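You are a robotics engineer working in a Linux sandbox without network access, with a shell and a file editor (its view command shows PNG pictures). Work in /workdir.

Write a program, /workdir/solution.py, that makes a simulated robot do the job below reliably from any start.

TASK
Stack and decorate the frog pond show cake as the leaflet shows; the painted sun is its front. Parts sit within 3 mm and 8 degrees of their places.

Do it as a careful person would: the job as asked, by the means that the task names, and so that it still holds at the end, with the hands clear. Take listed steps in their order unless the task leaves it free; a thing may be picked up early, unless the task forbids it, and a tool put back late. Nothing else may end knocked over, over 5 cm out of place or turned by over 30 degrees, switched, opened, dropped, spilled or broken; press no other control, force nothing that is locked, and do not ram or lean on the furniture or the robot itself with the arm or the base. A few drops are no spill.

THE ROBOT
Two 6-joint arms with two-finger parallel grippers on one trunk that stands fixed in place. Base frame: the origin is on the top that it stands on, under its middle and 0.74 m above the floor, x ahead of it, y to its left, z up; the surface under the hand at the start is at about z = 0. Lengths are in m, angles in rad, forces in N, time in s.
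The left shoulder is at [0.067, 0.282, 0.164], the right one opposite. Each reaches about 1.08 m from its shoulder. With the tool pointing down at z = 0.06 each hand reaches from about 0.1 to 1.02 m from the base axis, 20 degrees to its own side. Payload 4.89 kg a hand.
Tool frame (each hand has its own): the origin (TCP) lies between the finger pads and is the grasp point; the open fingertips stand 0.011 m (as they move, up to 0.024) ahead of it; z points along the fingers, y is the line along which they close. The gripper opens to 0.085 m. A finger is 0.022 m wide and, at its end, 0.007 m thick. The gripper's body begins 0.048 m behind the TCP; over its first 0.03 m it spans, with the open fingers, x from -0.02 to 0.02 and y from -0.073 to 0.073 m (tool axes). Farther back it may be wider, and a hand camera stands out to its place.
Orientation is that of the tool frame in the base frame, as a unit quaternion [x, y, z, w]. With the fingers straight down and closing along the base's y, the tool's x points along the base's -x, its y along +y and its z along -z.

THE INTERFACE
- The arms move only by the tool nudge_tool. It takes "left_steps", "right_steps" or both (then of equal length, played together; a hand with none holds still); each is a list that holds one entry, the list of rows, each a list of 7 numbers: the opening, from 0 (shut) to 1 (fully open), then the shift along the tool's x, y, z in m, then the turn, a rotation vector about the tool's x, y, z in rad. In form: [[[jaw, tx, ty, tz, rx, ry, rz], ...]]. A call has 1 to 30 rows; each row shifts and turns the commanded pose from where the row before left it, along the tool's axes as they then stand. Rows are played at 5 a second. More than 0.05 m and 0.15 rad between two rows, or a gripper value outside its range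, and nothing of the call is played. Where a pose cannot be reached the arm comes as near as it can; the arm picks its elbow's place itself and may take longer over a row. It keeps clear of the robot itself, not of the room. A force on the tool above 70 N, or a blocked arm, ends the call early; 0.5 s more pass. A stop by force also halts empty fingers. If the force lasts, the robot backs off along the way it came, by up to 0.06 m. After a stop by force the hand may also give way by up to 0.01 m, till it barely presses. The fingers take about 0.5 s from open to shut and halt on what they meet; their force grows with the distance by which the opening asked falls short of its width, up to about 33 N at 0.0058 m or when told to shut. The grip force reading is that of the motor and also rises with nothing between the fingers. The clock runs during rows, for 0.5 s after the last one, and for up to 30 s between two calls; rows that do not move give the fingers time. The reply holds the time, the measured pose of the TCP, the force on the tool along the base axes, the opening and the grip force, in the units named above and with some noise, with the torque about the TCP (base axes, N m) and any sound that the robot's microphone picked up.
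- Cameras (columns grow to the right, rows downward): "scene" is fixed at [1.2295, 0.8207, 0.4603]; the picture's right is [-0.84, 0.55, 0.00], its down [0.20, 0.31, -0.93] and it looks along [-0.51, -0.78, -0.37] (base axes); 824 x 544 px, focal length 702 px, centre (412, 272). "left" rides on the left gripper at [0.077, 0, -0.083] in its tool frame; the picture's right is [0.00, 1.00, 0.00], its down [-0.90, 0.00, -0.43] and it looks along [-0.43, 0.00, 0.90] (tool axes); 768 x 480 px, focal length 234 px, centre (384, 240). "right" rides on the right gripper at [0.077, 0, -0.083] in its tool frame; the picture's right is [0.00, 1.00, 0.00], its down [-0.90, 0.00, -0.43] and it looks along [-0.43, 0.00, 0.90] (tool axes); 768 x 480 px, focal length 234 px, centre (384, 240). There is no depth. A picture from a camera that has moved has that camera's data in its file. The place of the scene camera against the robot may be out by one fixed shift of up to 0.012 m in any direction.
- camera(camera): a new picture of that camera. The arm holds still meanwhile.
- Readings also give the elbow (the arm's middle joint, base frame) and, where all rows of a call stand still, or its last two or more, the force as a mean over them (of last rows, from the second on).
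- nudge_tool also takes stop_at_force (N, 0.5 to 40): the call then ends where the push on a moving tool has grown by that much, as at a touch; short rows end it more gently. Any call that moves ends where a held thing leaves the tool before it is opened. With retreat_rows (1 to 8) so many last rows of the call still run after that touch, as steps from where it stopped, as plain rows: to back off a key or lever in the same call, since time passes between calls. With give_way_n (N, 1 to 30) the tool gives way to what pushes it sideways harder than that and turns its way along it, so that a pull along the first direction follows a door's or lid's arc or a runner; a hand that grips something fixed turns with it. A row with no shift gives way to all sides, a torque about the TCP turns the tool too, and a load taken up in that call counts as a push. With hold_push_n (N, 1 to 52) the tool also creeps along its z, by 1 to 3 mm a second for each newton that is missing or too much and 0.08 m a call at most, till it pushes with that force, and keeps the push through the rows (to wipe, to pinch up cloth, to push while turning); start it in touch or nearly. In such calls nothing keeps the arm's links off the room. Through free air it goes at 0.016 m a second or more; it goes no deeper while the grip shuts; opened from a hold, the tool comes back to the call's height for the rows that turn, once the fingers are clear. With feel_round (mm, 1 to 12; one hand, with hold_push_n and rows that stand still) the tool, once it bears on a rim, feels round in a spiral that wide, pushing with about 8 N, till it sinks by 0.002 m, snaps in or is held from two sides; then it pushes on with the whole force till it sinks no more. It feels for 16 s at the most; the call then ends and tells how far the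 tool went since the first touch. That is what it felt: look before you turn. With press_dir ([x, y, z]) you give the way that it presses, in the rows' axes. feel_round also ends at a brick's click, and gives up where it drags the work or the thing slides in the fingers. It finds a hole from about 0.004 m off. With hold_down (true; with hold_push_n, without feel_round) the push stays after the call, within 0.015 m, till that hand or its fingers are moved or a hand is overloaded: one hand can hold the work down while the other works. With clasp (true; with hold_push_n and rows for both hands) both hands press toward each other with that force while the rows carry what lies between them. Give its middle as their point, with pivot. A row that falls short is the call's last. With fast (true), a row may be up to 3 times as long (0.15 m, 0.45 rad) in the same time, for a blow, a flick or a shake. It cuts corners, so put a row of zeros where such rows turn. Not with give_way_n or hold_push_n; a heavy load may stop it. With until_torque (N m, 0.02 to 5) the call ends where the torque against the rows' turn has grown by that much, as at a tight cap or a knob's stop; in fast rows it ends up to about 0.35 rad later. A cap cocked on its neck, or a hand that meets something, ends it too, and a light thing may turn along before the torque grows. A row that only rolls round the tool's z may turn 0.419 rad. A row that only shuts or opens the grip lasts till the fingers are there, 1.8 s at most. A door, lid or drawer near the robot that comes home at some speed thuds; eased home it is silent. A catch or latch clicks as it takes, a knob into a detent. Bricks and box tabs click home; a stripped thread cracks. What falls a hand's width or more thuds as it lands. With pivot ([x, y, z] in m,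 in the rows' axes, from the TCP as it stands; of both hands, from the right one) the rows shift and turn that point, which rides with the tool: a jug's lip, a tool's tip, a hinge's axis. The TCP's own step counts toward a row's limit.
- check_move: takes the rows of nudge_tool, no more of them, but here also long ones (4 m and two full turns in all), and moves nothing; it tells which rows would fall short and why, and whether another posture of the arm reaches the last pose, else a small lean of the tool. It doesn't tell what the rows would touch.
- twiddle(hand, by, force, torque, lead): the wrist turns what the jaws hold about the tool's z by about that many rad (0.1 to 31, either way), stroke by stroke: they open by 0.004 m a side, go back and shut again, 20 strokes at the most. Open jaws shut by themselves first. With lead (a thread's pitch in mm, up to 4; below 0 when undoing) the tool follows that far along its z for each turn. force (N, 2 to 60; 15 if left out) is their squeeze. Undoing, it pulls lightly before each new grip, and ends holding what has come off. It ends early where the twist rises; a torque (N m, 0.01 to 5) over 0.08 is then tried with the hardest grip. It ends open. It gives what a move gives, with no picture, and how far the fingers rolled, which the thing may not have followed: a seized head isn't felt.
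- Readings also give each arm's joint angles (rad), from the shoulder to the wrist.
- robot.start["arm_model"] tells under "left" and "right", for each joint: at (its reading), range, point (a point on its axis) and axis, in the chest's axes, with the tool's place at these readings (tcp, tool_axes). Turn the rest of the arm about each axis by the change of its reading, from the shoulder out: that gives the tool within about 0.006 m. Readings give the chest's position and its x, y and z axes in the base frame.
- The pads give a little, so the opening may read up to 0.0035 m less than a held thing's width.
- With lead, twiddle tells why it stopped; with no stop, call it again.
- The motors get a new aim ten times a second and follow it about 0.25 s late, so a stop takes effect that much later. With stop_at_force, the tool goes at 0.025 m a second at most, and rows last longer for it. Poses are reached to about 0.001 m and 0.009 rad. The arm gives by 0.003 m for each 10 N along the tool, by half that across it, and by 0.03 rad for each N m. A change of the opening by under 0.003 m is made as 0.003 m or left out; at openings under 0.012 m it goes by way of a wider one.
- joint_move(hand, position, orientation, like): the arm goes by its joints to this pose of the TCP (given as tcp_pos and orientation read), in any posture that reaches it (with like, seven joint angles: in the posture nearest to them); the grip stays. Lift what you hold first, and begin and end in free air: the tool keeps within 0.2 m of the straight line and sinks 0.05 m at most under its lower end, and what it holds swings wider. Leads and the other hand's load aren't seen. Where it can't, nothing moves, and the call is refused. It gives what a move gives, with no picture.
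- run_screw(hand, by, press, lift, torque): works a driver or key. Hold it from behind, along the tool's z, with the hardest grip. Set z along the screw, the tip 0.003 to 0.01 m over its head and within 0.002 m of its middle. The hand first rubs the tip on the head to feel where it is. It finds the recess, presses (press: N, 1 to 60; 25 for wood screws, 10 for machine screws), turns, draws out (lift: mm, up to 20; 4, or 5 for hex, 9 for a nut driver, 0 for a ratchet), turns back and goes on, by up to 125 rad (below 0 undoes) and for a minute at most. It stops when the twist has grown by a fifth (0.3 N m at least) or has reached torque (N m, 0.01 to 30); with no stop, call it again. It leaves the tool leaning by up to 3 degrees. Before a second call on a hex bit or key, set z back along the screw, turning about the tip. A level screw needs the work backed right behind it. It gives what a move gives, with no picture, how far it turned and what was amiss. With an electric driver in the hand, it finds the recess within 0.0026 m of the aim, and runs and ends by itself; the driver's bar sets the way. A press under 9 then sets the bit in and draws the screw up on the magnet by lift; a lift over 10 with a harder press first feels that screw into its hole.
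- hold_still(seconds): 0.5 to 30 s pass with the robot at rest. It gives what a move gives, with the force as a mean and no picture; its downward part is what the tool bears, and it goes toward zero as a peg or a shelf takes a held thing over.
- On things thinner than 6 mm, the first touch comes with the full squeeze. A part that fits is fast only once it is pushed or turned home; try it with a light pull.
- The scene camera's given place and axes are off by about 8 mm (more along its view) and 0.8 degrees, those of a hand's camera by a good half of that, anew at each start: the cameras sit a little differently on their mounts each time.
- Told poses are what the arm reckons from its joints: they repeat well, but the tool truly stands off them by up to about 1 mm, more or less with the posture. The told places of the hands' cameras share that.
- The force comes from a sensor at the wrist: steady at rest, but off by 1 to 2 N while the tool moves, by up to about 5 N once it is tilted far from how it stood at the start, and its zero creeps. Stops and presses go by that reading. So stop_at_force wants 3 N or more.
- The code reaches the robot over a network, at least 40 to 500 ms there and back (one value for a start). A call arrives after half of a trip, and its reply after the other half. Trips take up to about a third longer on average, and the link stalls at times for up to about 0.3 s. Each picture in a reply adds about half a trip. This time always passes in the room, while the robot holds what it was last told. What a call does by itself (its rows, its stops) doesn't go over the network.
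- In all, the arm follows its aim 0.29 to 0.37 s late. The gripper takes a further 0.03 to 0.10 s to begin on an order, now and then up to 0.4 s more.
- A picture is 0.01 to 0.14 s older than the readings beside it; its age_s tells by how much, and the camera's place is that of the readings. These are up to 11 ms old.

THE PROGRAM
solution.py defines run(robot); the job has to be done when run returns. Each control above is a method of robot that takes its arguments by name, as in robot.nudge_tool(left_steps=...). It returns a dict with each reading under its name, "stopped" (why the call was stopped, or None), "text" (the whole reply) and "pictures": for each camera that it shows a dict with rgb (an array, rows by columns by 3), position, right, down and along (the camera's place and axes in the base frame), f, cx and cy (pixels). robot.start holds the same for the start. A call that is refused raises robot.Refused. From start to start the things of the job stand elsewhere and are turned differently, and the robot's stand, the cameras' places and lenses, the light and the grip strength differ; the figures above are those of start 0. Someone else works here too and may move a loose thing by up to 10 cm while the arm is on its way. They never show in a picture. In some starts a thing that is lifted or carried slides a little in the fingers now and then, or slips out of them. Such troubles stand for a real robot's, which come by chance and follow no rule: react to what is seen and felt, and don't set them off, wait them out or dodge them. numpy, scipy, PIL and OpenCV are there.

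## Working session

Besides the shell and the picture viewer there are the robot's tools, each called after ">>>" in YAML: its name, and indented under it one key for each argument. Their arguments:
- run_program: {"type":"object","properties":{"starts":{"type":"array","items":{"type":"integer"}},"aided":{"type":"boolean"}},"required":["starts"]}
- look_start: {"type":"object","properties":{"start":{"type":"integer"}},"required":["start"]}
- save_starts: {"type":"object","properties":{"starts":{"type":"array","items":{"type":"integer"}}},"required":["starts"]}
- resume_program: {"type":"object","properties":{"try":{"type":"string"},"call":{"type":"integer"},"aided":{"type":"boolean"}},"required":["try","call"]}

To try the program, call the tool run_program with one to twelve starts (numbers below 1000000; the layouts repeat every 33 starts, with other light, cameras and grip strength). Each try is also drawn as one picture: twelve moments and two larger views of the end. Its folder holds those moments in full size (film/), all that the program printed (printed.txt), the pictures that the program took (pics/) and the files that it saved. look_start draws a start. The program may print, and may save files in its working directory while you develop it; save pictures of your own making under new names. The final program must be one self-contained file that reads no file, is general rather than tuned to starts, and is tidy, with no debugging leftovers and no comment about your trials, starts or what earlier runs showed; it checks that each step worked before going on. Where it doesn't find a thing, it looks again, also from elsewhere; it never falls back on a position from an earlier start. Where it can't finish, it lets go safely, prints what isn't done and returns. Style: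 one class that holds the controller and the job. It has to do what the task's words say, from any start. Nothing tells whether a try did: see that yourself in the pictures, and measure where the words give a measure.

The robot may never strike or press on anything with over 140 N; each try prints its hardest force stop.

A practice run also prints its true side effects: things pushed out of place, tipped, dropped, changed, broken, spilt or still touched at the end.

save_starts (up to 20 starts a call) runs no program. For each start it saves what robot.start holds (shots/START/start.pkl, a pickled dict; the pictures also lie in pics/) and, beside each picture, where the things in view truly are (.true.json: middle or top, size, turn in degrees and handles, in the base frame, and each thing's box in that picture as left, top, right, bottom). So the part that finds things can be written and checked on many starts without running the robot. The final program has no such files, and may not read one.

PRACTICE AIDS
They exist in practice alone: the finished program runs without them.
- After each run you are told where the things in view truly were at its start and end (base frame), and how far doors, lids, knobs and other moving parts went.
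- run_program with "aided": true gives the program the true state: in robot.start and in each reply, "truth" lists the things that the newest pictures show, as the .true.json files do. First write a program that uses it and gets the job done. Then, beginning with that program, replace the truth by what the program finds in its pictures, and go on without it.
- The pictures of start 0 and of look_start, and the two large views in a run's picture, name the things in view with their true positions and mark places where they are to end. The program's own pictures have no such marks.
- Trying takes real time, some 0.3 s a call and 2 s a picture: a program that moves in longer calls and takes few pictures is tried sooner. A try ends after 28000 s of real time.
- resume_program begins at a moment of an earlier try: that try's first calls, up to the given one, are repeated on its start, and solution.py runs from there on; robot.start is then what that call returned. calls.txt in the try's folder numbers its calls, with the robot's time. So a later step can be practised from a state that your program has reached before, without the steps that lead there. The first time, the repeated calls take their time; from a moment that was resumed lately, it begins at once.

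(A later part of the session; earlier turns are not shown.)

```bash
cd /workdir/dev; cat src/75_watch.py; sed -n 1,230p src/80_job.py
```

```text
    # ------------------------------------------------------------ keeping track

    def loose(self):
        return [part for part in self.parts if not part.placed and all(part is not held for held in self.held.values())]

    def known(self, part):
        return any(part is other for other in self.parts)

    def forget(self, part):
        point = carry(part.frame, part.kind.middle)
        self.last_seen = np.append(point[:2], self.ground(point))
        self.parts = [other for other in self.parts if other is not part]

    def windows(self, part, views, frame=None):
        middle = carry(part.frame if frame is None else frame, part.kind.middle)
        return windows_on(views, middle, part.kind.radius, part.kind.colours, self.bodies(part))

    def cake_strayed(self, view):
        """Whether a view shows the pond where the cake should not be."""
        tells = telling(view, view.free.shape, 4, ("teal",), self.bodies())[..., 0] & (view.free[2::4, 2::4] > 0)
        stray = opened(tells & (matte(view.colour[2::4, 2::4], "teal") > 0.5), 3)
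        return stray.sum() * (4 * (view.frame[2, 3] - CAKE_TOP) / view.f) ** 2 > 400 * MM ** 2

    def move_cake(self, frame):
        """Note a new frame for the cake and for all that it bears."""
        change = frame @ inverse(self.cake.frame)
        for thing in [self.cake] + [part for part in self.parts if part.placed]:
            thing.frame = change @ thing.frame

    def find_cake_again(self, hand, view):
        """Find the cake in this view or, failing that, from straight above."""
        for attempt in range(4):
            frame, found = cake_in(view, heading(self.cake.frame), self.marks)
            if frame is not None and len(found) < 3:
                frame, found = max([(frame, found), cake_in(view, None, self.marks)], key=lambda fit: len(fit[1]) >= 4)
            if frame is not None and (attempt or len(found) >= 3):
                self.move_cake(pose((*frame[:2, 3], CAKE_TOP), (frame if len(found) >= 3 else self.cake.frame)[:3, :3]))
                if not self.cake_strayed(view) and (len(found) >= 3 or attempt == 3):
                    return
            self.shift(hand, Z * 0.02, still=0)
            view, = self.look_at(hand, self.cake.frame[:3, 3], distance=0.4 - 0.05 * attempt) or [self.look(hand)]
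        raise Setback("the cake is not to be seen")

    def check_supports(self, hand, views):
        """Place the cake and the boards anew where these views show them elsewhere."""
        for view in views:
            for board in self.boards:
                frame = find_board([view], board)
                if frame is not None and len(spot_holes([view], frame, board.holes, 2 * MM)) >= 4:
                    board.frame = frame
            if self.cake_strayed(view):
                self.find_cake_again(hand, view)

    def watch(self, hand):
        """A new view; whatever it shows to have been moved is looked for again."""
        view = self.look(hand)
        if self.cake_strayed(view):
            self.find_cake_again(hand, view)
        for part in self.loose():
            if np.linalg.norm((part.frame - view.frame)[:3, 3]) < 0.3:
                score, judged = likeness(self.windows(part, [view]), part.kind, part.frame, self.ground_of(part))
                if judged > 0.7 and score < 0.15:
                    self.forget(part)
        return view

    def refit(self, part, views):
        """Fit a known part to close views; False if they do not show it there."""
        part_kind = part.kind

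        def fitted(start):
            windows, floor = self.windows(part, views, start), self.ground(carry(start, Z * part_kind.seen_at))
            if not windows:
                return 0, start
            free = fit_part(windows, part_kind, start, any_way(part_kind, start, rise=0.003, tilt=0.15), floor)
            score, judged = likeness(windows, part_kind, free, floor)
            fits = [(score - part_kind.doubt, free)]
            for frame in (free, start):
                off, tilt = min((abs(angle_between(Z, frame[:3, 2]) - tilt), tilt) for tilt in np.radians((0, *part_kind.lying)))
                if (part_kind.round or not tilt) and (len(fits) == 1 or fits[1][0] < fits[0][0]):
                    rest = self.at_rest(part_kind, windows, frame, tilt, floor)
                    fits.append((likeness(windows, part_kind, rest, floor)[0] + (frame is free and off < 0.09), rest))
            frame = max(fits, key=lambda fit: fit[0])[1]
            return max(score, likeness(windows, part_kind, frame, floor)[0]) * min(judged / 0.4, 1), frame

        score, frame = fitted(part.frame)
        if score < part_kind.sure + 0.1:
            guess = recognise(views, carry(frame, Z * part_kind.seen_at), [part_kind], self.bodies(part), self.ground)
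            other = fitted(guess.frame) if guess else (0, None)
            if other[0] > score + 0.03:
                score, frame = other
        if score < part_kind.likeness:
            return False
        part.score, part.frame = score, frame
        return part_kind is not MIDDLE_TIER or self.fit_tier(part, views)

    def at_rest(self, part_kind, windows, frame, tilt, floor):
        """The best fit of a part that rests at a given tilt, on the floor or in a hole in it."""
        point, axis = carry(frame, Z * part_kind.seen_at), frame[:3, 2]
        ray, lies = unit(point - windows[0].frame[:3, 3]), abs(np.cos(tilt)) < 0.9
        rotation = turn(Z * (np.arctan2(axis[1], axis[0]) if lies else heading(frame))) @ turn(Y * tilt)
        holes = [carry(base.frame, hole[:3]) for base in self.boards for hole in base.holes]
        holes += [carry(self.cake.frame, hole[:3]) for hole in CAKE_HOLES + CANDLE_HOLES + [FROG_HOLE, DOWEL_TOP]]
        ways = freedom([(X, 0.02), (Y, 0.02)], [(Z, 0.5)] * int(lies or not part_kind.round))
        fits = []
        for foot in [floor] + [floor - part_kind.peg] * int(floor > 0.02 and not tilt):
            start = pose(point - part_kind.seen_at * rotation[:, 2], rotation)
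            start = shifted(start, ray * (foot - lowest(part_kind, start)) / min(ray[2], -0.4))
            start = shifted(start, Z * (foot - lowest(part_kind, start)))
            fit = fit_part(windows, part_kind, start, ways, floor, (3, 2, 1.2, 1.2, 1.2))
            in_hole = np.linalg.norm(np.array(holes) - (*fit[:2, 3], floor), axis=1).min() < 4 * MM
            fits.append((likeness(windows, part_kind, fit, floor)[0] + 0.25 * (foot < floor and in_hole), fit))
        return max(fits, key=lambda item: item[0])[1]

    def fit_tier(self, part, views):
        """Place the middle tier exactly, and find its turn, by its candle holes."""
        fits = [fit_holes(views, spun(part.frame, yaw), TIER_HOLES, (0.006, 0.002), (0.01, 0.01, 0.0003, 0.3))
                for yaw in np.radians(range(0, 90, 10))]
        frame, found = max(fits, key=lambda fit: len(fit[1]))
        if len(found) >= 3:
            part.frame = frame
        return len(found) >= 3

    # ------------------------------------------------------------ planning a grip

    def pick_cost(self, hand, handle, tool, bodies):
        if tool[2, 2] > -0.28:
            return np.inf
        cost = self.crowding(hand, [tool, backed(tool, 0.02), backed(tool, HOVER)],
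                             self.hand_balls(handle.width + PICK_GAP), bodies)
        if cost < np.inf:
            cost += 0.3 * self.crowding(hand, [tool, shifted(tool, Z * LIFT)], self.hand_balls(handle.width), bodies)
        across = max(0, HANDS[hand] * (self.cake.frame[1, 3] - tool[1, 3]) - 0.08)
        return cost + 15 * across + 0.05 * np.linalg.norm(turn_of(self.tool(hand)[:3, :3].T @ tool[:3, :3]))

    def place_cost(self, hand, site, tool, bodies):
        if tool[2, 2] > -0.28:
            return np.inf
        return self.crowding(hand, [tool, backed(tool, 0.02), backed(tool, HOVER), shifted(tool, Z * (site.depth + HOVER))],
                             self.hand_balls(site.handle.width + RELEASE_GAP), bodies)

    def plan(self, hand, part, sites, limit=np.inf):
        """The cheapest grip that takes a part to one of some sites at less than a limit, or None."""
        part_kind, handle, bodies, seats = part.kind, sites[0].handle, self.bodies(part), seats_of(sites)
        fingers, hull = self.hand_balls(handle.width + PICK_GAP), hull_of(part_kind, np.eye(4))
        best, least_place = None, 0.0
        for effort, *grip in GRIPS:
            if effort + least_place >= limit:
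                break
            straight, places = grip_on(handle, *grip), {}
            short = standoff(part_kind, straight) * bool(sites[0].depth)
            if short > part_kind.peg / 2 or clearances(balls_at(inverse(straight), fingers), hull, 0.01).min() < MM:
                continue
            for spin in grip_spins(part):
                tool = part.frame @ inverse(spun(straight, spin))
                in_hand = straight if part_kind.round and part_kind.bore else spun(straight, spin)
                cost = effort + 100 * short + self.pick_cost(hand, handle, tool, bodies)
                for site, seat in seats if cost + least_place < limit else ():
                    place = shifted(seat, Z * short) @ inverse(in_hand)
                    key = (place.round(3) + 0.0).tobytes()
                    if key not in places:
                        places[key] = self.place_cost(hand, site, place, bodies)
                    if cost + places[key] < limit:
                        limit = cost + places[key]
                        best = Record(cost=limit, tool=tool, in_hand=in_hand, hand=hand, part=part, sites=sites)
            if best and places:
                least_place = max(least_place, min(*places.values(), best.cost) - 0.8)
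        return best

    def board_sites(self, part_kind):
        """The free holes in the boards that fit a kind of part."""
        sites = [site_for(part_kind, board, hole, board.holes)
                 for board in self.boards for hole in board.holes if hole[3] == part_kind.bore]
        bodies = [body for part in self.loose() for body in hull_of(part.kind, part.frame)]
        return [site for site in sites
                if all(distance_to(body, carry(site.base.frame @ site.seat, Z * (site.depth + 0.008))) > 0.025
                       for body in bodies)]

    def roomy_spots(self, part):
        """Some points over the table with much room round them, near a part."""
        points = self.cake.frame[:3, 3] * (1, 0, 0) + [
            (x, y, 0.02) for x in np.arange(-0.15, 0.19, 0.03) for y in np.arange(-0.48, 0.49, 0.03)]
        edge = (self.table.half - np.abs(carry(inverse(self.table.frame), points)[:, :2])).min(1)
        room = np.min([edge - 0.05] + [distance_to(body, points) for body in self.bodies(part)
                                       if body.frame[2, 3] > -0.04], axis=0)
        for _ in range(5):
            best = np.argmax(np.minimum(room, 0.09) - 0.03 * np.linalg.norm(points - part.frame[:3, 3], axis=1))
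            if room[best] > part.kind.radius + 0.01:
                yield points[best]
            room[np.linalg.norm(points - points[best], axis=1) < 0.1] = -1

    def retake_cost(self, part_kind, seat, bodies):
        """The cost of taking a part from a seat with the hand leaning toward its head."""
        lean = max(angle_between(Z, seat[:3, 2]) - np.pi / 4, 0)
        grips = [spun(grip_on(part_kind.handle, way * lean, 0, 1), spin) for way in (-1, 1) for spin in (0, np.pi)]
        return min(self.pick_cost(hand, part_kind.handle, shifted(seat, Z * 0.02) @ inverse(grip), bodies)
                   for hand in HANDS for grip in grips)

    def table_sites(self, part, tilt, handle):
        """Places on the table where a part may be laid at a tilt, and from where it is easily taken again."""
        part_kind, bodies = part.kind, self.bodies(part)
        seats = [pose(spot, turn(Z * yaw) @ turn(Y * np.radians(tilt))) @ pose(-part_kind.middle)
                 for spot in self.roomy_spots(part) for yaw in SPINS[::2]]
        seats = [shifted(seat, Z * (LAY_HEIGHT - carry(seat, part_kind.balls[:, :3])[:, 2].min())) for seat in seats]
        costs = [self.retake_cost(part_kind, seat, bodies) for seat in seats]
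        return [Record(kind=part_kind, base=Record(frame=np.eye(4)), seat=seats[index], marks=(), depth=0,
                       handle=handle, spins=(0, np.pi) if part_kind.round else SPINS)
                for index in np.argsort(costs)[:30] if costs[index] < 3]

    def targets(self, part, sites):
        """Where a part may be taken, each with a price: to its sites, or to a rest where it can be gripped anew."""
        part_kind = part.kind
        yield 0, lambda: sites
        yield 22 if upright(part.frame) else 2.5, lambda: self.board_sites(part_kind)
        if not part_kind.bore:
            yield 30, lambda: self.table_sites(part, 0, part_kind.handle)
        elif part.frame[2, 2] > -0.9:
            yield 30 if upright(part.frame) else 10, lambda: self.table_sites(part, part_kind.lying[0], part_kind.handle)
            if not upright(part.frame):
                yield 18, lambda: self.table_sites(part, part_kind.lying[0], PEG_HANDLE)
        else:
            yield 3, lambda: self.table_sites(part, 70, PEG_HANDLE)
            yield 14, lambda: self.table_sites(part, 180, PEG_HANDLE)

    def choose(self, sites):
        """The plan for the next part; those that have fallen over come first, while there is room on the cake."""
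        parts = sorted((part for part in self.loose() if part.kind is sites[0].kind), key=lambda part: part.frame[1, 3])
        for standing in (False, True):
            best = None
            options = [(*target, part) for part in parts if upright(part.frame) == standing
                       for target in self.targets(part, sites)]
            for price, find_sites, part in sorted(options, key=lambda option: option[0]):
                if best and best.cost < max(price + 1, GOOD_PLAN):
                    break
                targets = find_sites()
                for hand in self.hands_for(part.frame[:3, 3]):
                    if targets and not (best and best.cost < price + GOOD_PLAN):
                        extra = price + 2 * part.failures[hand]
                        plan = self.plan(hand, part, targets, best.cost - extra if best else np.inf)
                        if plan:
                            best, plan.cost = plan, plan.cost + extra
            if best:
                return best
        raise Setback(f"no {sites[0].kind.name} can be found and gripped")

    # ------------------------------------------------------------ picking

    def pick(self, hand, part, sites):
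        """Look closely at a part, take it and lift it."""
        name, views = part.kind.name, []
        goal = self.vantage(hand, carry(part.frame, part.kind.middle), yaws=(0.9, -0.9, 0), distance=0.17)
        self.opening[hand] = sites[0].handle.width + PICK_GAP
        for _ in range(5):
            if goal is not None:
                self.travel(hand, goal)
                views = views[-2:] + [self.watch(hand)]
                if not self.known(part) or not self.refit(part, views):
                    self.forget(part)
                    raise Setback(f"the {name} is not where it was")
                if len(self.missing()) > self.unseen:
                    raise Setback("a part has been moved")
            plan = self.plan(hand, part, sites)
            if plan is None:
                raise Setback(f"there is no grip on the {name}")
            goal = backed(plan.tool, HOVER)
            if len(views) > 1 and len(line(self.tool(hand), goal, 0.012, 0.3)) <= 1:
                break
        self.travel(hand, goal)
        self.move(hand, line(goal, plan.tool, 0.012), stop_at_force=10)
        self.settle(hand, plan.tool, 0.5 * MM)
        self.picked_at = self.tool(hand)
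        part.in_hand = part.as_picked = shifted(plan.in_hand, (inverse(self.picked_at) @ plan.tool)[:3, 3] * (1, 0, 1))
        self.held[hand] = part
        self.set_opening(hand, 0)
        self.shift(hand, Z * LIFT, still=0)
        if not self.holds(hand):
            raise Setback(f"the {name} was missed")

    def holds(self, hand):
        return self.gap(hand) > 0.0015

    def check_grip(self, hand, view):
        """Fit the held part's place in the hand to a view; returns how far its tip has moved aside."""
        part, tool = self.held[hand], self.tool(hand)
        part_kind, before = part.kind, tool @ part.in_hand
        windows = self.windows(part, [view], before)
        if likeness(windows, part_kind, before)[1] < 0.2:
            return 0.0
        across, pivot = tool[:3, 1], carry(before, Z * part_kind.handle.height)
        ahead, yaw = unit(np.cross(across, Z)), [(Z, 0.2)] * (not part_kind.round)
        sliding = freedom([(across, 0.0008), (Z, 0.005)], [(ahead, 0.01)] + yaw)
        turning = freedom([(ahead, 0.004), (across, 0.002), (Z, 0.006)], [(across, 0.2), (ahead, 0.03)] + yaw)

        def fitted(start, ways, handicap):
            frame = fit_part(windows, part_kind, start, ways, pivot=pivot)
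            return likeness(windows, part_kind, frame)[0] - handicap, frame

        fits = [fitted(shifted(tool @ part.as_picked, -Z * slide), sliding, 3 * slide) for slide in (0, 0.008)]
        if np.abs(part.in_hand - part.as_picked).max() > 0.03:
            fits.append(fitted(before, sliding, 0.04))
        fits.append(fitted(max(fits, key=lambda fit: fit[0])[1], turning, 0.06))
        if max(fit[0] for fit in fits) < part_kind.sure:
            fits += [fitted(pose(pivot, turn(across * angle)) @ pose(-pivot) @ before, turning, 0.1)
                     for angle in (-0.9, -0.6, -0.3, 0.3, 0.6, 0.9)]
        part.score, frame = max(fits, key=lambda fit: fit[0])
        if part.score < 0.8 * part_kind.likeness:
            raise Setback(f"the {part_kind.name} does not show in the hand")
        part.in_hand = inverse(tool) @ frame
        return np.linalg.norm((frame - before)[:2, 3])

    # ------------------------------------------------------------ placing

    def best_seat(self, hand, sites):
        """The site and the frame on its base that suit the present grip best."""
        part, bodies, here = self.held[hand], self.bodies(), self.tool(hand)

        def cost(option):
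            tool = release_pose(*option, part.in_hand)
            return (self.place_cost(hand, option[0], tool, bodies) + 2 * np.linalg.norm((tool - here)[:2, 3])
                    + 0.2 * np.linalg.norm(turn_of(here[:3, :3].T @ tool[:3, :3])))

        for site, seat in sorted(seats_of(sites), key=cost)[:8]:
            if cost((site, seat)) < np.inf and self.way_to(hand, hover_pose(site, seat, part.in_hand)):
                return site, inverse(site.base.frame) @ seat
        raise Setback(f"the {part.kind.name} can not be placed with this grip")

    def aim(self, site, view):
        """Correct the frame of a site's base by the holes that a view shows; False if it shows none."""
        frame, found = fit_holes([view], site.base.frame, site.marks, leeway=(0.004, 0.004, 0.0002, 0.003))
        if found and site.base is self.cake:
            self.move_cake(frame)
        elif found:
            site.base.frame = frame
        return bool(found) or not site.marks

    def aim_from_aside(self, hand, site):
        """Aim with the camera over the site, where the held part does not hide it."""
        for yaws in ((0, 0.5, -0.5), (1.4, -1.4)):
            views = self.look_at(hand, carry(site.base.frame, site.seat[:3, 3] + Z * site.depth), yaws=yaws, distance=0.25)
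            self.check_supports(hand, views)
            if any(self.aim(site, view) for view in views):
                return
        raise Setback(f"the place for the {site.kind.name} does not show")

    def put(self, hand, sites):
        """Take the held part to one of some sites, seat it and let go."""
        part, aimed = self.held[hand], False
        if part.kind is MIDDLE_TIER and sites[0].marks:
            self.aim_from_aside(hand, sites[0])
            aimed = True
        for _ in range(6):
            site, seat = self.best_seat(hand, sites)
            self.travel(hand, hover_pose(site, site.base.frame @ seat, part.in_hand))
```

```bash
cd /workdir/dev; sed -n 231,430p src/80_job.py
```

```text
            view = self.look(hand)
            if not self.holds(hand):
                raise Setback(f"the {part.kind.name} has slipped out")
            if self.cake_strayed(view):
                self.find_cake_again(hand, view)
                continue
            slid = self.check_grip(hand, view) if site.depth else 0
            if not (aimed or self.aim(site, view)):
                self.aim_from_aside(hand, site)
                aimed = True
            elif slid < 0.003:
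                break
        else:
            raise Setback(f"the {part.kind.name} can not be lined up")
        seat = site.base.frame @ seat
        if not site.depth:
            return self.set_down(hand, shifted(seat, -Z * LAY_HEIGHT) @ inverse(part.in_hand))
        self.insert(hand, seat @ inverse(part.in_hand), site.depth, standoff(part.kind, part.in_hand))
        part.frame = seat
        self.release(hand)
        self.confirm(hand, part, site)

    def lower(self, hand, height, free):
        """Lower the tool gently to a height, giving way to a hole's mouth; True if it bears on something."""
        for _ in range(4):
            here = self.tool(hand)
            stopped = self.play(hand, line(here, shifted(here, Z * (height - here[2, 3])), 0.002), still=3, stop_at_force=6)
            if not self.holds(hand):
                raise Setback("the part has slipped out")
            push = self.force(hand) - free
            aside = np.linalg.norm(push[:2])
            if stopped or push[2] < 1.8 or aside < max(0.45 * push[2], 1) or self.tool(hand)[2, 3] < height + 0.0005:
                break
            self.shift(hand, push * (1, 1, 0) * 0.6 * MM / aside)
        return bool(stopped) or push[2] >= 1.8

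    def insert(self, hand, home, depth, short):
        """Lower the held part home, or to `short` of it, feeling round for the hole if it does not go in."""
        floor, mouth = home[2, 3], home[2, 3] + depth
        for peck, shift in enumerate(PECKS):
            self.settle(hand, shifted(home, shift + Z * (depth + 0.004)))
            if peck == 0:
                self.move(hand, [], still=3)
                free = self.force(hand)
            if not self.lower(hand, mouth - 0.003, free):
                bears = self.lower(hand, floor + short if short > MM else floor - 0.0015, free)
                if not bears and short <= MM and not self.lower(hand, floor - 0.004, free):
                    raise Setback("nothing bears the part")
                if self.tool(hand)[2, 3] < floor + 0.6 * depth:
                    return self.check_entry(hand) if peck else None
            if peck == 0 and self.tool(hand)[2, 3] > mouth + 0.0025:
                raise Setback("the part bears too early")
            self.shift(hand, Z * (mouth + 0.006 - self.tool(hand)[2, 3]), still=0)
        raise Setback("the hole was not found")

    def check_entry(self, hand):
        """Make sure that the held part went in rather than gave way in the fingers."""
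        if self.check_grip(hand, self.look(hand)) > 0.004:
            raise Setback("the part has turned in the hand")

    def set_down(self, hand, goal):
        """Lower the held part till the hand is at a goal or bears on something, and let go."""
        self.settle(hand, shifted(goal, Z * 0.012), MM)
        self.play(hand, line(self.tool(hand), goal, 0.002), stop_at_force=4)
        self.held[hand].frame = self.tool(hand) @ self.held[hand].in_hand
        self.release(hand)

    def release(self, hand):
        self.set_opening(hand, min(self.gap(hand) + RELEASE_GAP, OPEN))
        self.held[hand] = None
        self.shift(hand, -HOVER * self.tool(hand)[:3, 2], 0.015)

    def confirm(self, hand, part, site):
        """Look at a part that has been let go; it is forgotten if it does not show in its site."""
        part_kind, seat = part.kind, part.frame
        floor = seat[2, 3] + site.depth * bool(part_kind.bore)
        ways = freedom([(X, 0.0004), (Y, 0.0004), (Z, 0.004)], [(Z, 0.2)] * (not part_kind.round))
        views = [self.watch(hand)]
        for yaws in ((0.9, -0.9, 0), (-1.4, 1.4), None):
            windows = self.windows(part, views)
            if windows:
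                part.frame = fit_part(windows, part_kind, seat, ways, floor)
                part.score, judged = likeness(windows, part_kind, part.frame, floor)
                if part_kind.round and likeness(windows, part_kind, seat, floor)[0] > part.score - 0.08:
                    part.frame = seat
                if self.known(part) and judged > 0.3 and part.score > part_kind.likeness and (
                        yaws is None or site.base is not self.cake or sits_in(part, site)):
                    return
            if yaws:
                views += self.look_at(hand, carry(seat, part_kind.middle), yaws=yaws)
        self.forget(part)

    # ------------------------------------------------------------ setbacks

    def recover(self):
        """Draw the hands out of whatever they were at, and note a part that has been lost."""
        for hand in HANDS:
            part, tool = self.held[hand], self.tool(hand)
            if part is None and tool[2, 3] > 0.3:
                continue
            away = shifted(tool, Z * LIFT) if part else backed(tool, HOVER)
            cramped = clearances(balls_at(tool, self.present_balls(hand)), self.bodies(), 0.02).min() < 0.015
            self.play(hand, line(tool, away, 0.012) if cramped else [], still=4)
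            if part and not self.holds(hand):
                self.held[hand], part.frame = None, tool @ part.in_hand
                self.forget(part)

    def deliver(self, hand, sites):
        """Put the held part into a site; failing that, into a board or back where it was."""
        part = self.held[hand]
        for targets in (sites, sites, sites, self.board_sites(part.kind)):
            if self.held[hand] and targets:
                try:
                    self.put(hand, targets)
                except Setback as setback:
                    print(f"setback: {setback}")
                    self.recover()
        self.put_back(hand)

    def put_back(self, hand):
        part = self.held[hand]
        if part:
            self.travel(hand, shifted(self.picked_at, Z * LIFT))
            self.set_down(hand, self.picked_at)
            self.forget(part)

    # ------------------------------------------------------------ the job

    def vacant(self, sites):
        """Those sites that still lack their part; parts that sit in theirs are noted as placed."""
        for site in sites:
            for part in self.loose():
                if part.kind is site.kind and sits_in(part, site):
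                    part.placed = site.filled = True
        return [site for site in sites if not site.filled]

    def fill(self, sites):
        """Put a part of the right kind into each of some sites."""
        for _ in range(8 + 3 * len(sites)):
            try:
                for hand in HANDS:
                    self.put_back(hand)
                if len(self.missing()) > self.unseen or not any(part.kind is sites[0].kind for part in self.loose()):
                    self.search_again()
                if self.vacant(sites):
                    plan = self.choose(self.vacant(sites))
                    plan.part.failures[plan.hand] += 1
                    self.pick(plan.hand, plan.part, plan.sites)
                    plan.part.failures[plan.hand] -= 1
                    self.deliver(plan.hand, plan.sites)
            except Setback as setback:
                print(f"setback: {setback}")
                self.recover()
            if not self.vacant(sites):
                return
        raise Setback(f"the {sites[0].kind.name} can not be placed")

    def steps(self):
        """The leaflet's steps, each as its sites and the holes by which the cake is known meanwhile."""
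        def sites(part_kind, mouths, marks, spins=SPINS):
            return [site_for(part_kind, self.cake, mouth, marks, spins) for mouth in mouths]

        return [(sites(PILLAR, PILLAR_HOLES, CAKE_HOLES), CAKE_HOLES),
                (sites(PAD, PAD_HOLES, CAKE_HOLES), CAKE_HOLES + PILLAR_TOPS),
                (sites(LILY, LILY_HOLES, CAKE_HOLES), CAKE_HOLES + PILLAR_TOPS),
                (sites(BULRUSH, BULRUSH_HOLES, CAKE_HOLES), CAKE_HOLES + PILLAR_TOPS),
                (sites(MIDDLE_TIER, [(0, 0, PILLAR_TOPS[0][2])], PILLAR_TOPS, SPINS[::6]), PILLAR_TOPS),
                (sites(SMALL_TIER, [DOWEL_TOP], CANDLE_HOLES), CANDLE_HOLES),
                (sites(FROG, [FROG_HOLE], [FROG_HOLE], [0]), CANDLE_HOLES + [FROG_HOLE]),
                (sites(CANDLE, CANDLE_HOLES, CANDLE_HOLES), CANDLE_HOLES)]

    def finish(self):
        """Empty both hands and take them out of the way."""
        for hand in HANDS:
            for action in (self.put_back, lambda hand: self.follow(hand, self.parking(hand))):
                try:
                    action(hand)
                except Setback as setback:
                    print(f"setback: {setback}")

    def build(self):
        """Do the whole job, and say what is left undone."""
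        try:
            self.survey()
            for sites, self.marks in self.steps():
                self.fill(sites)
        except Setback as setback:
            print(f"giving up: {setback}")
        self.finish()
        for part_kind, count in STOCK:
            placed = sum(part.placed and part.kind is part_kind for part in self.parts)
            if placed < count:
                print(f"not done: {count - placed} x {part_kind.name}")


def run(robot):
    CakeBuilder(robot).build()
```

```bash
cd /workdir/dev; cat sh.sh sh2.sh; cat lg.py; cat wl.py; ls ../runs | tail -20; ls ../runs/011_start36
```

```text
grep -v "CRASH\|STOP touch\|refit True\|aim True\|  in \|  grip\|^CHOOSE.*cost [012]\...\? cake\|conf True.*cake\|^PICK.*lean [01]5\? " $1 | uniq -c | sed "s/^ *1 //" | cut -c1-170 | awk '/^END/{e=e" | "$0;next}{print}END{gsub(/END /,"",e);print e}'
# notes from a given line pattern on, compact
sed -n "/$2/,\$p" $1 | sed 's/  call [0-9]* STOP stopped in row [0-9]* (.* hand): the force on the tool changed.*/T/' | grep -v "^ *File\|^  *[\^~]\|Traceback\|^    [a-z*]\|^$\|During\|run_path\|refit True" | uniq -c | sed "s/^ *1 //" | cut -c1-140 | awk '/T$/{printf "%s;", $1=="T"?"T":$1"T"; next}{print}' | head -${3:-70}
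from core import *
import core,pickle,glob,json,os,sys,time
from PIL import Image
from vu import sheet
np.set_printoptions(precision=4,suppress=True,linewidth=200)
KINDS={k.name:k for k,_ in STOCK}
class Fake:
    def __init__(s,st,pic): s.start=st['reading'];s.pic=pic
    def camera(s,camera): return {'pictures':{camera:s.pic}}
class Run:
    def __init__(s,name):
        s.dir=sorted(glob.glob(f'/workdir/runs/{name}'))[-1];s.L=pickle.load(open(s.dir+'/log.pkl','rb'))
        s.files=sorted((f for f in glob.glob(s.dir+'/pics/*.png') if not os.path.basename(f).startswith('000_')),key=lambda f:int(os.path.basename(f).split('_')[0]))
    def builder(s,i=-1,pic=None):
        st=pickle.loads(pickle.dumps(s.L[i]['state']));b=CakeBuilder(Fake(st,pic))
        for k in('opening','mount','offset','cake','table','leaflet','boards','marks','unseen'):
            if k in st: setattr(b,k,st[k])
        if isinstance(b.leaflet,np.ndarray): b.leaflet=Record(frame=b.leaflet,doubt=0.002)
        b.parts=[Record(**{**p,'kind':KINDS[p['kind']]}) for p in st['parts']]
        b.held={h:None if j is None else b.parts[j] for h,j in st['held'].items()}
        return b
    def rgb(s,i): return np.array(Image.open(s.files[i]).convert('RGB'))
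    def view(s,i):
        e=s.L[i];pic=dict(e['pic'],rgb=s.rgb(i));b=s.builder(i,pic);f=s.L[-1]['state'];b.mount,b.offset=f['mount'],f['offset']
        v=b.look(e['hand']) if e['hand']!='scene' else view_of(pic);v.rgb=pic['rgb'];v.hand=e['hand']
        if e['hand']!='scene': v.tool=b.tool(e['hand'])
        return v
def outline(v,parts=(),bodies=(),k=2):
    im=cv2.resize(v.rgb,None,fx=k,fy=k,interpolation=cv2.INTER_CUBIC)
    def poly(P,c):
        if ((P-v.frame[:3,3])@v.frame[:3,2]).min()<0.02: return
        px=(project(v,P)+.5)*k-.5;cv2.polylines(im,[cv2.convexHull((np.clip(px,-3000,3000)*8).astype(np.int32))],True,c,1,cv2.LINE_AA,3)
    for p in parts:
        for sh in p.kind.shapes: poly(carry(p.frame,sh[0]),(0,0,255))
    for b in bodies:
        h=b.half;poly(carry(b.frame,np.vstack([ring(h[0],-h[1]),ring(h[0],h[1])]) if len(h)==2 else h*(2*np.indices((2,2,2)).reshape(3,-1).T-1)),(255,0,0))
    return im
def crop(v,pt,size=0.05,parts=(),px=300):
    c=project(v,pt);r=size*v.f/np.linalg.norm(pt-v.frame[:3,3]);k=px/(2*r)
    w=Record(frame=v.frame,f=v.f*k,centre=(v.centre-c)*k+px/2)
    w.rgb=cv2.warpAffine(v.rgb,np.array([[k,0,px/2-k*c[0]],[0,k,px/2-k*c[1]]]),(px,px),flags=cv2.INTER_CUBIC)
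    return outline(w,parts,k=1)
def deg(f): return round(np.degrees(angle_between(Z,f[:3,2])),1)
def tri(obs):
    A=np.zeros((3,3));b=np.zeros(3)
    for v,px in obs:
        d=sight(v,np.array(px,float));M=np.eye(3)-np.outer(d,d);A+=M;b+=M@v.frame[:3,3]
    return np.linalg.solve(A,b)
def panel(v,p,bodies,floor=-1,px=192):
    m=carry(p.frame,p.kind.middle);w=window_on(v,m,p.kind.radius+8*MM,p.kind.colours,bodies)
    warp=lens(v)@v.frame[:3,:3].T@w.frame[:3,:3]@np.linalg.inv(lens(w))
    rgb=cv2.warpPerspective(v.rgb,warp,(192,192),flags=cv2.INTER_CUBIC|cv2.WARP_INVERSE_MAP);rgb=(255*(rgb/255.)**0.7).astype(np.uint8)
    def c(a): a=np.dstack([a,np.zeros((WINDOW,WINDOW,3))])[...,:3];return cv2.resize((a*200).astype(np.uint8)+(50*(1-w.counts.min(2)))[...,None].astype(np.uint8),(192,192),interpolation=cv2.INTER_LINEAR)
    return cv2.resize(np.vstack([rgb,c(w.seen),c(drawn(w,p.kind,p.frame,floor))]),(px,3*px))
def truth(start):
    T=[]
    for f in glob.glob(f'/workdir/shots/{start%33}/pics/*.true.json'):
        for t in json.load(open(f))['things']:
            if not any(t['name']==u['name'] and t['centre']==u['centre'] for u in T): T.append(t)
    return T
def picks(r):
    """(pic index of last pick view, hand, kind) from the notes"""
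    import re
    return [(int(m[1]),m[2],m[3].strip()) for m in re.finditer(r'PICK \S+ pic(\d+) (\w+) ([a-z ]+)\[',open(r.dir+'/notes.txt').read())]
from lg import *
def world(w):
    st=pickle.load(open(f'/workdir/dev/w{w}.pkl','rb'));b=CakeBuilder(Fake(st,None))
    for k in('cake','table','leaflet','boards'): setattr(b,k,st[k])
    for x,p in zip(b.boards,BOARDS): x.height=p.height
    b.parts=[Record(**{**p,'kind':KINDS[p['kind']]}) for p in st['parts']]
    for p in b.parts:
        d=deg(p.frame)
        if d>25:
            t=min(p.kind.lying,key=lambda t:abs(t-d));a=p.frame[:3,2];c=carry(p.frame,Z*p.kind.seen_at)
            f=pose(c,turn(Z*np.arctan2(a[1],a[0]))@turn(Y*np.radians(t)))@pose(-Z*p.kind.seen_at);p.frame=shifted(f,Z*(b.ground(c)-lowest(p.kind,f)))
    return b
def why(b,hand,tools,balls,bodies):
    for n,tool in enumerate(tools):
        j=joints_for(hand,tool)
        if j is None: return f'ik{n}'
        for nm,B,l in(('hand',balls_at(tool,balls),1.5*MM),('arm',arm_at(hand,j)[1],ARM_CLEARANCE)):
            for i,body in enumerate(bodies):
                d=distance_to(body,B[:,:3])-B[:,3]
                if d.min()<l: return f'{nm}{n} body{i}@{body.frame[:3,3].round(2)} ball{d.argmin()} {d.min()*1e3:.1f}'
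    return 'ok'
import collections,re
def short(w): return re.sub(r' ball\d+ .*','',w)
def pick_why(b,hand,part,handle=None):
    handle=handle or part.kind.handle;bodies=b.bodies(part);ok=collections.defaultdict(list);bad=collections.Counter()
    for effort,*grip in GRIPS:
        st=grip_on(handle,*grip)
        for spin in grip_spins(part):
            tool=part.frame@inverse(spun(st,spin))
            if tool[2,2]>-0.28: continue
            c=b.pick_cost(hand,handle,tool,bodies)
            if c<np.inf: ok[round(np.degrees(grip[0]))].append((round(c,1),round(grip[1]*1e3),grip[2],round(np.degrees(spin))))
            else: bad[short(why(b,hand,[tool,backed(tool,0.02),backed(tool,HOVER),shifted(tool,Z*LIFT)],b.hand_balls(handle.width+PICK_GAP),bodies))]+=1
    print(hand,'pick ok:',{k:(len(v),min(v)) for k,v in ok.items()});print('   bad',bad.most_common(5));return ok
def place_why(b,hand,part,sites,leans):
    bodies=b.bodies(part)
    for lean in leans:
        bad=collections.Counter()
        for effort,*grip in GRIPS:
            if round(np.degrees(grip[0]))!=lean: continue
            st=grip_on(sites[0].handle,*grip)
            for site,seat in seats_of(sites):
                tool=release_pose(site,seat,st);c=b.place_cost(hand,site,tool,bodies)
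                bad['OK' if c<np.inf else short(why(b,hand,[tool,backed(tool,0.02),backed(tool,HOVER),shifted(tool,Z*(site.depth+HOVER))],b.hand_balls(site.handle.width+RELEASE_GAP),bodies))]+=1
        print('  place lean',lean,'OK',bad['OK'],bad.most_common(4))
def open_sites(b,n):
    S=b.steps()[n][0]
    return [s for s in S if not any(p.placed and p.kind is s.kind and sits_in(p,s) for p in b.parts)]
010_start18
010_start2
010_start27
010_start3
010_start8
010_start9
011_start34
011_start35
011_start36
011_start37
011_start38
011_start39
011_start40
011_start41
011_start42
011_start43
011_start44
011_start45
012_start40
012_start43
calls.txt
film
film.png
log.pkl
notes.txt
pics
printed.txt
solution.py
```

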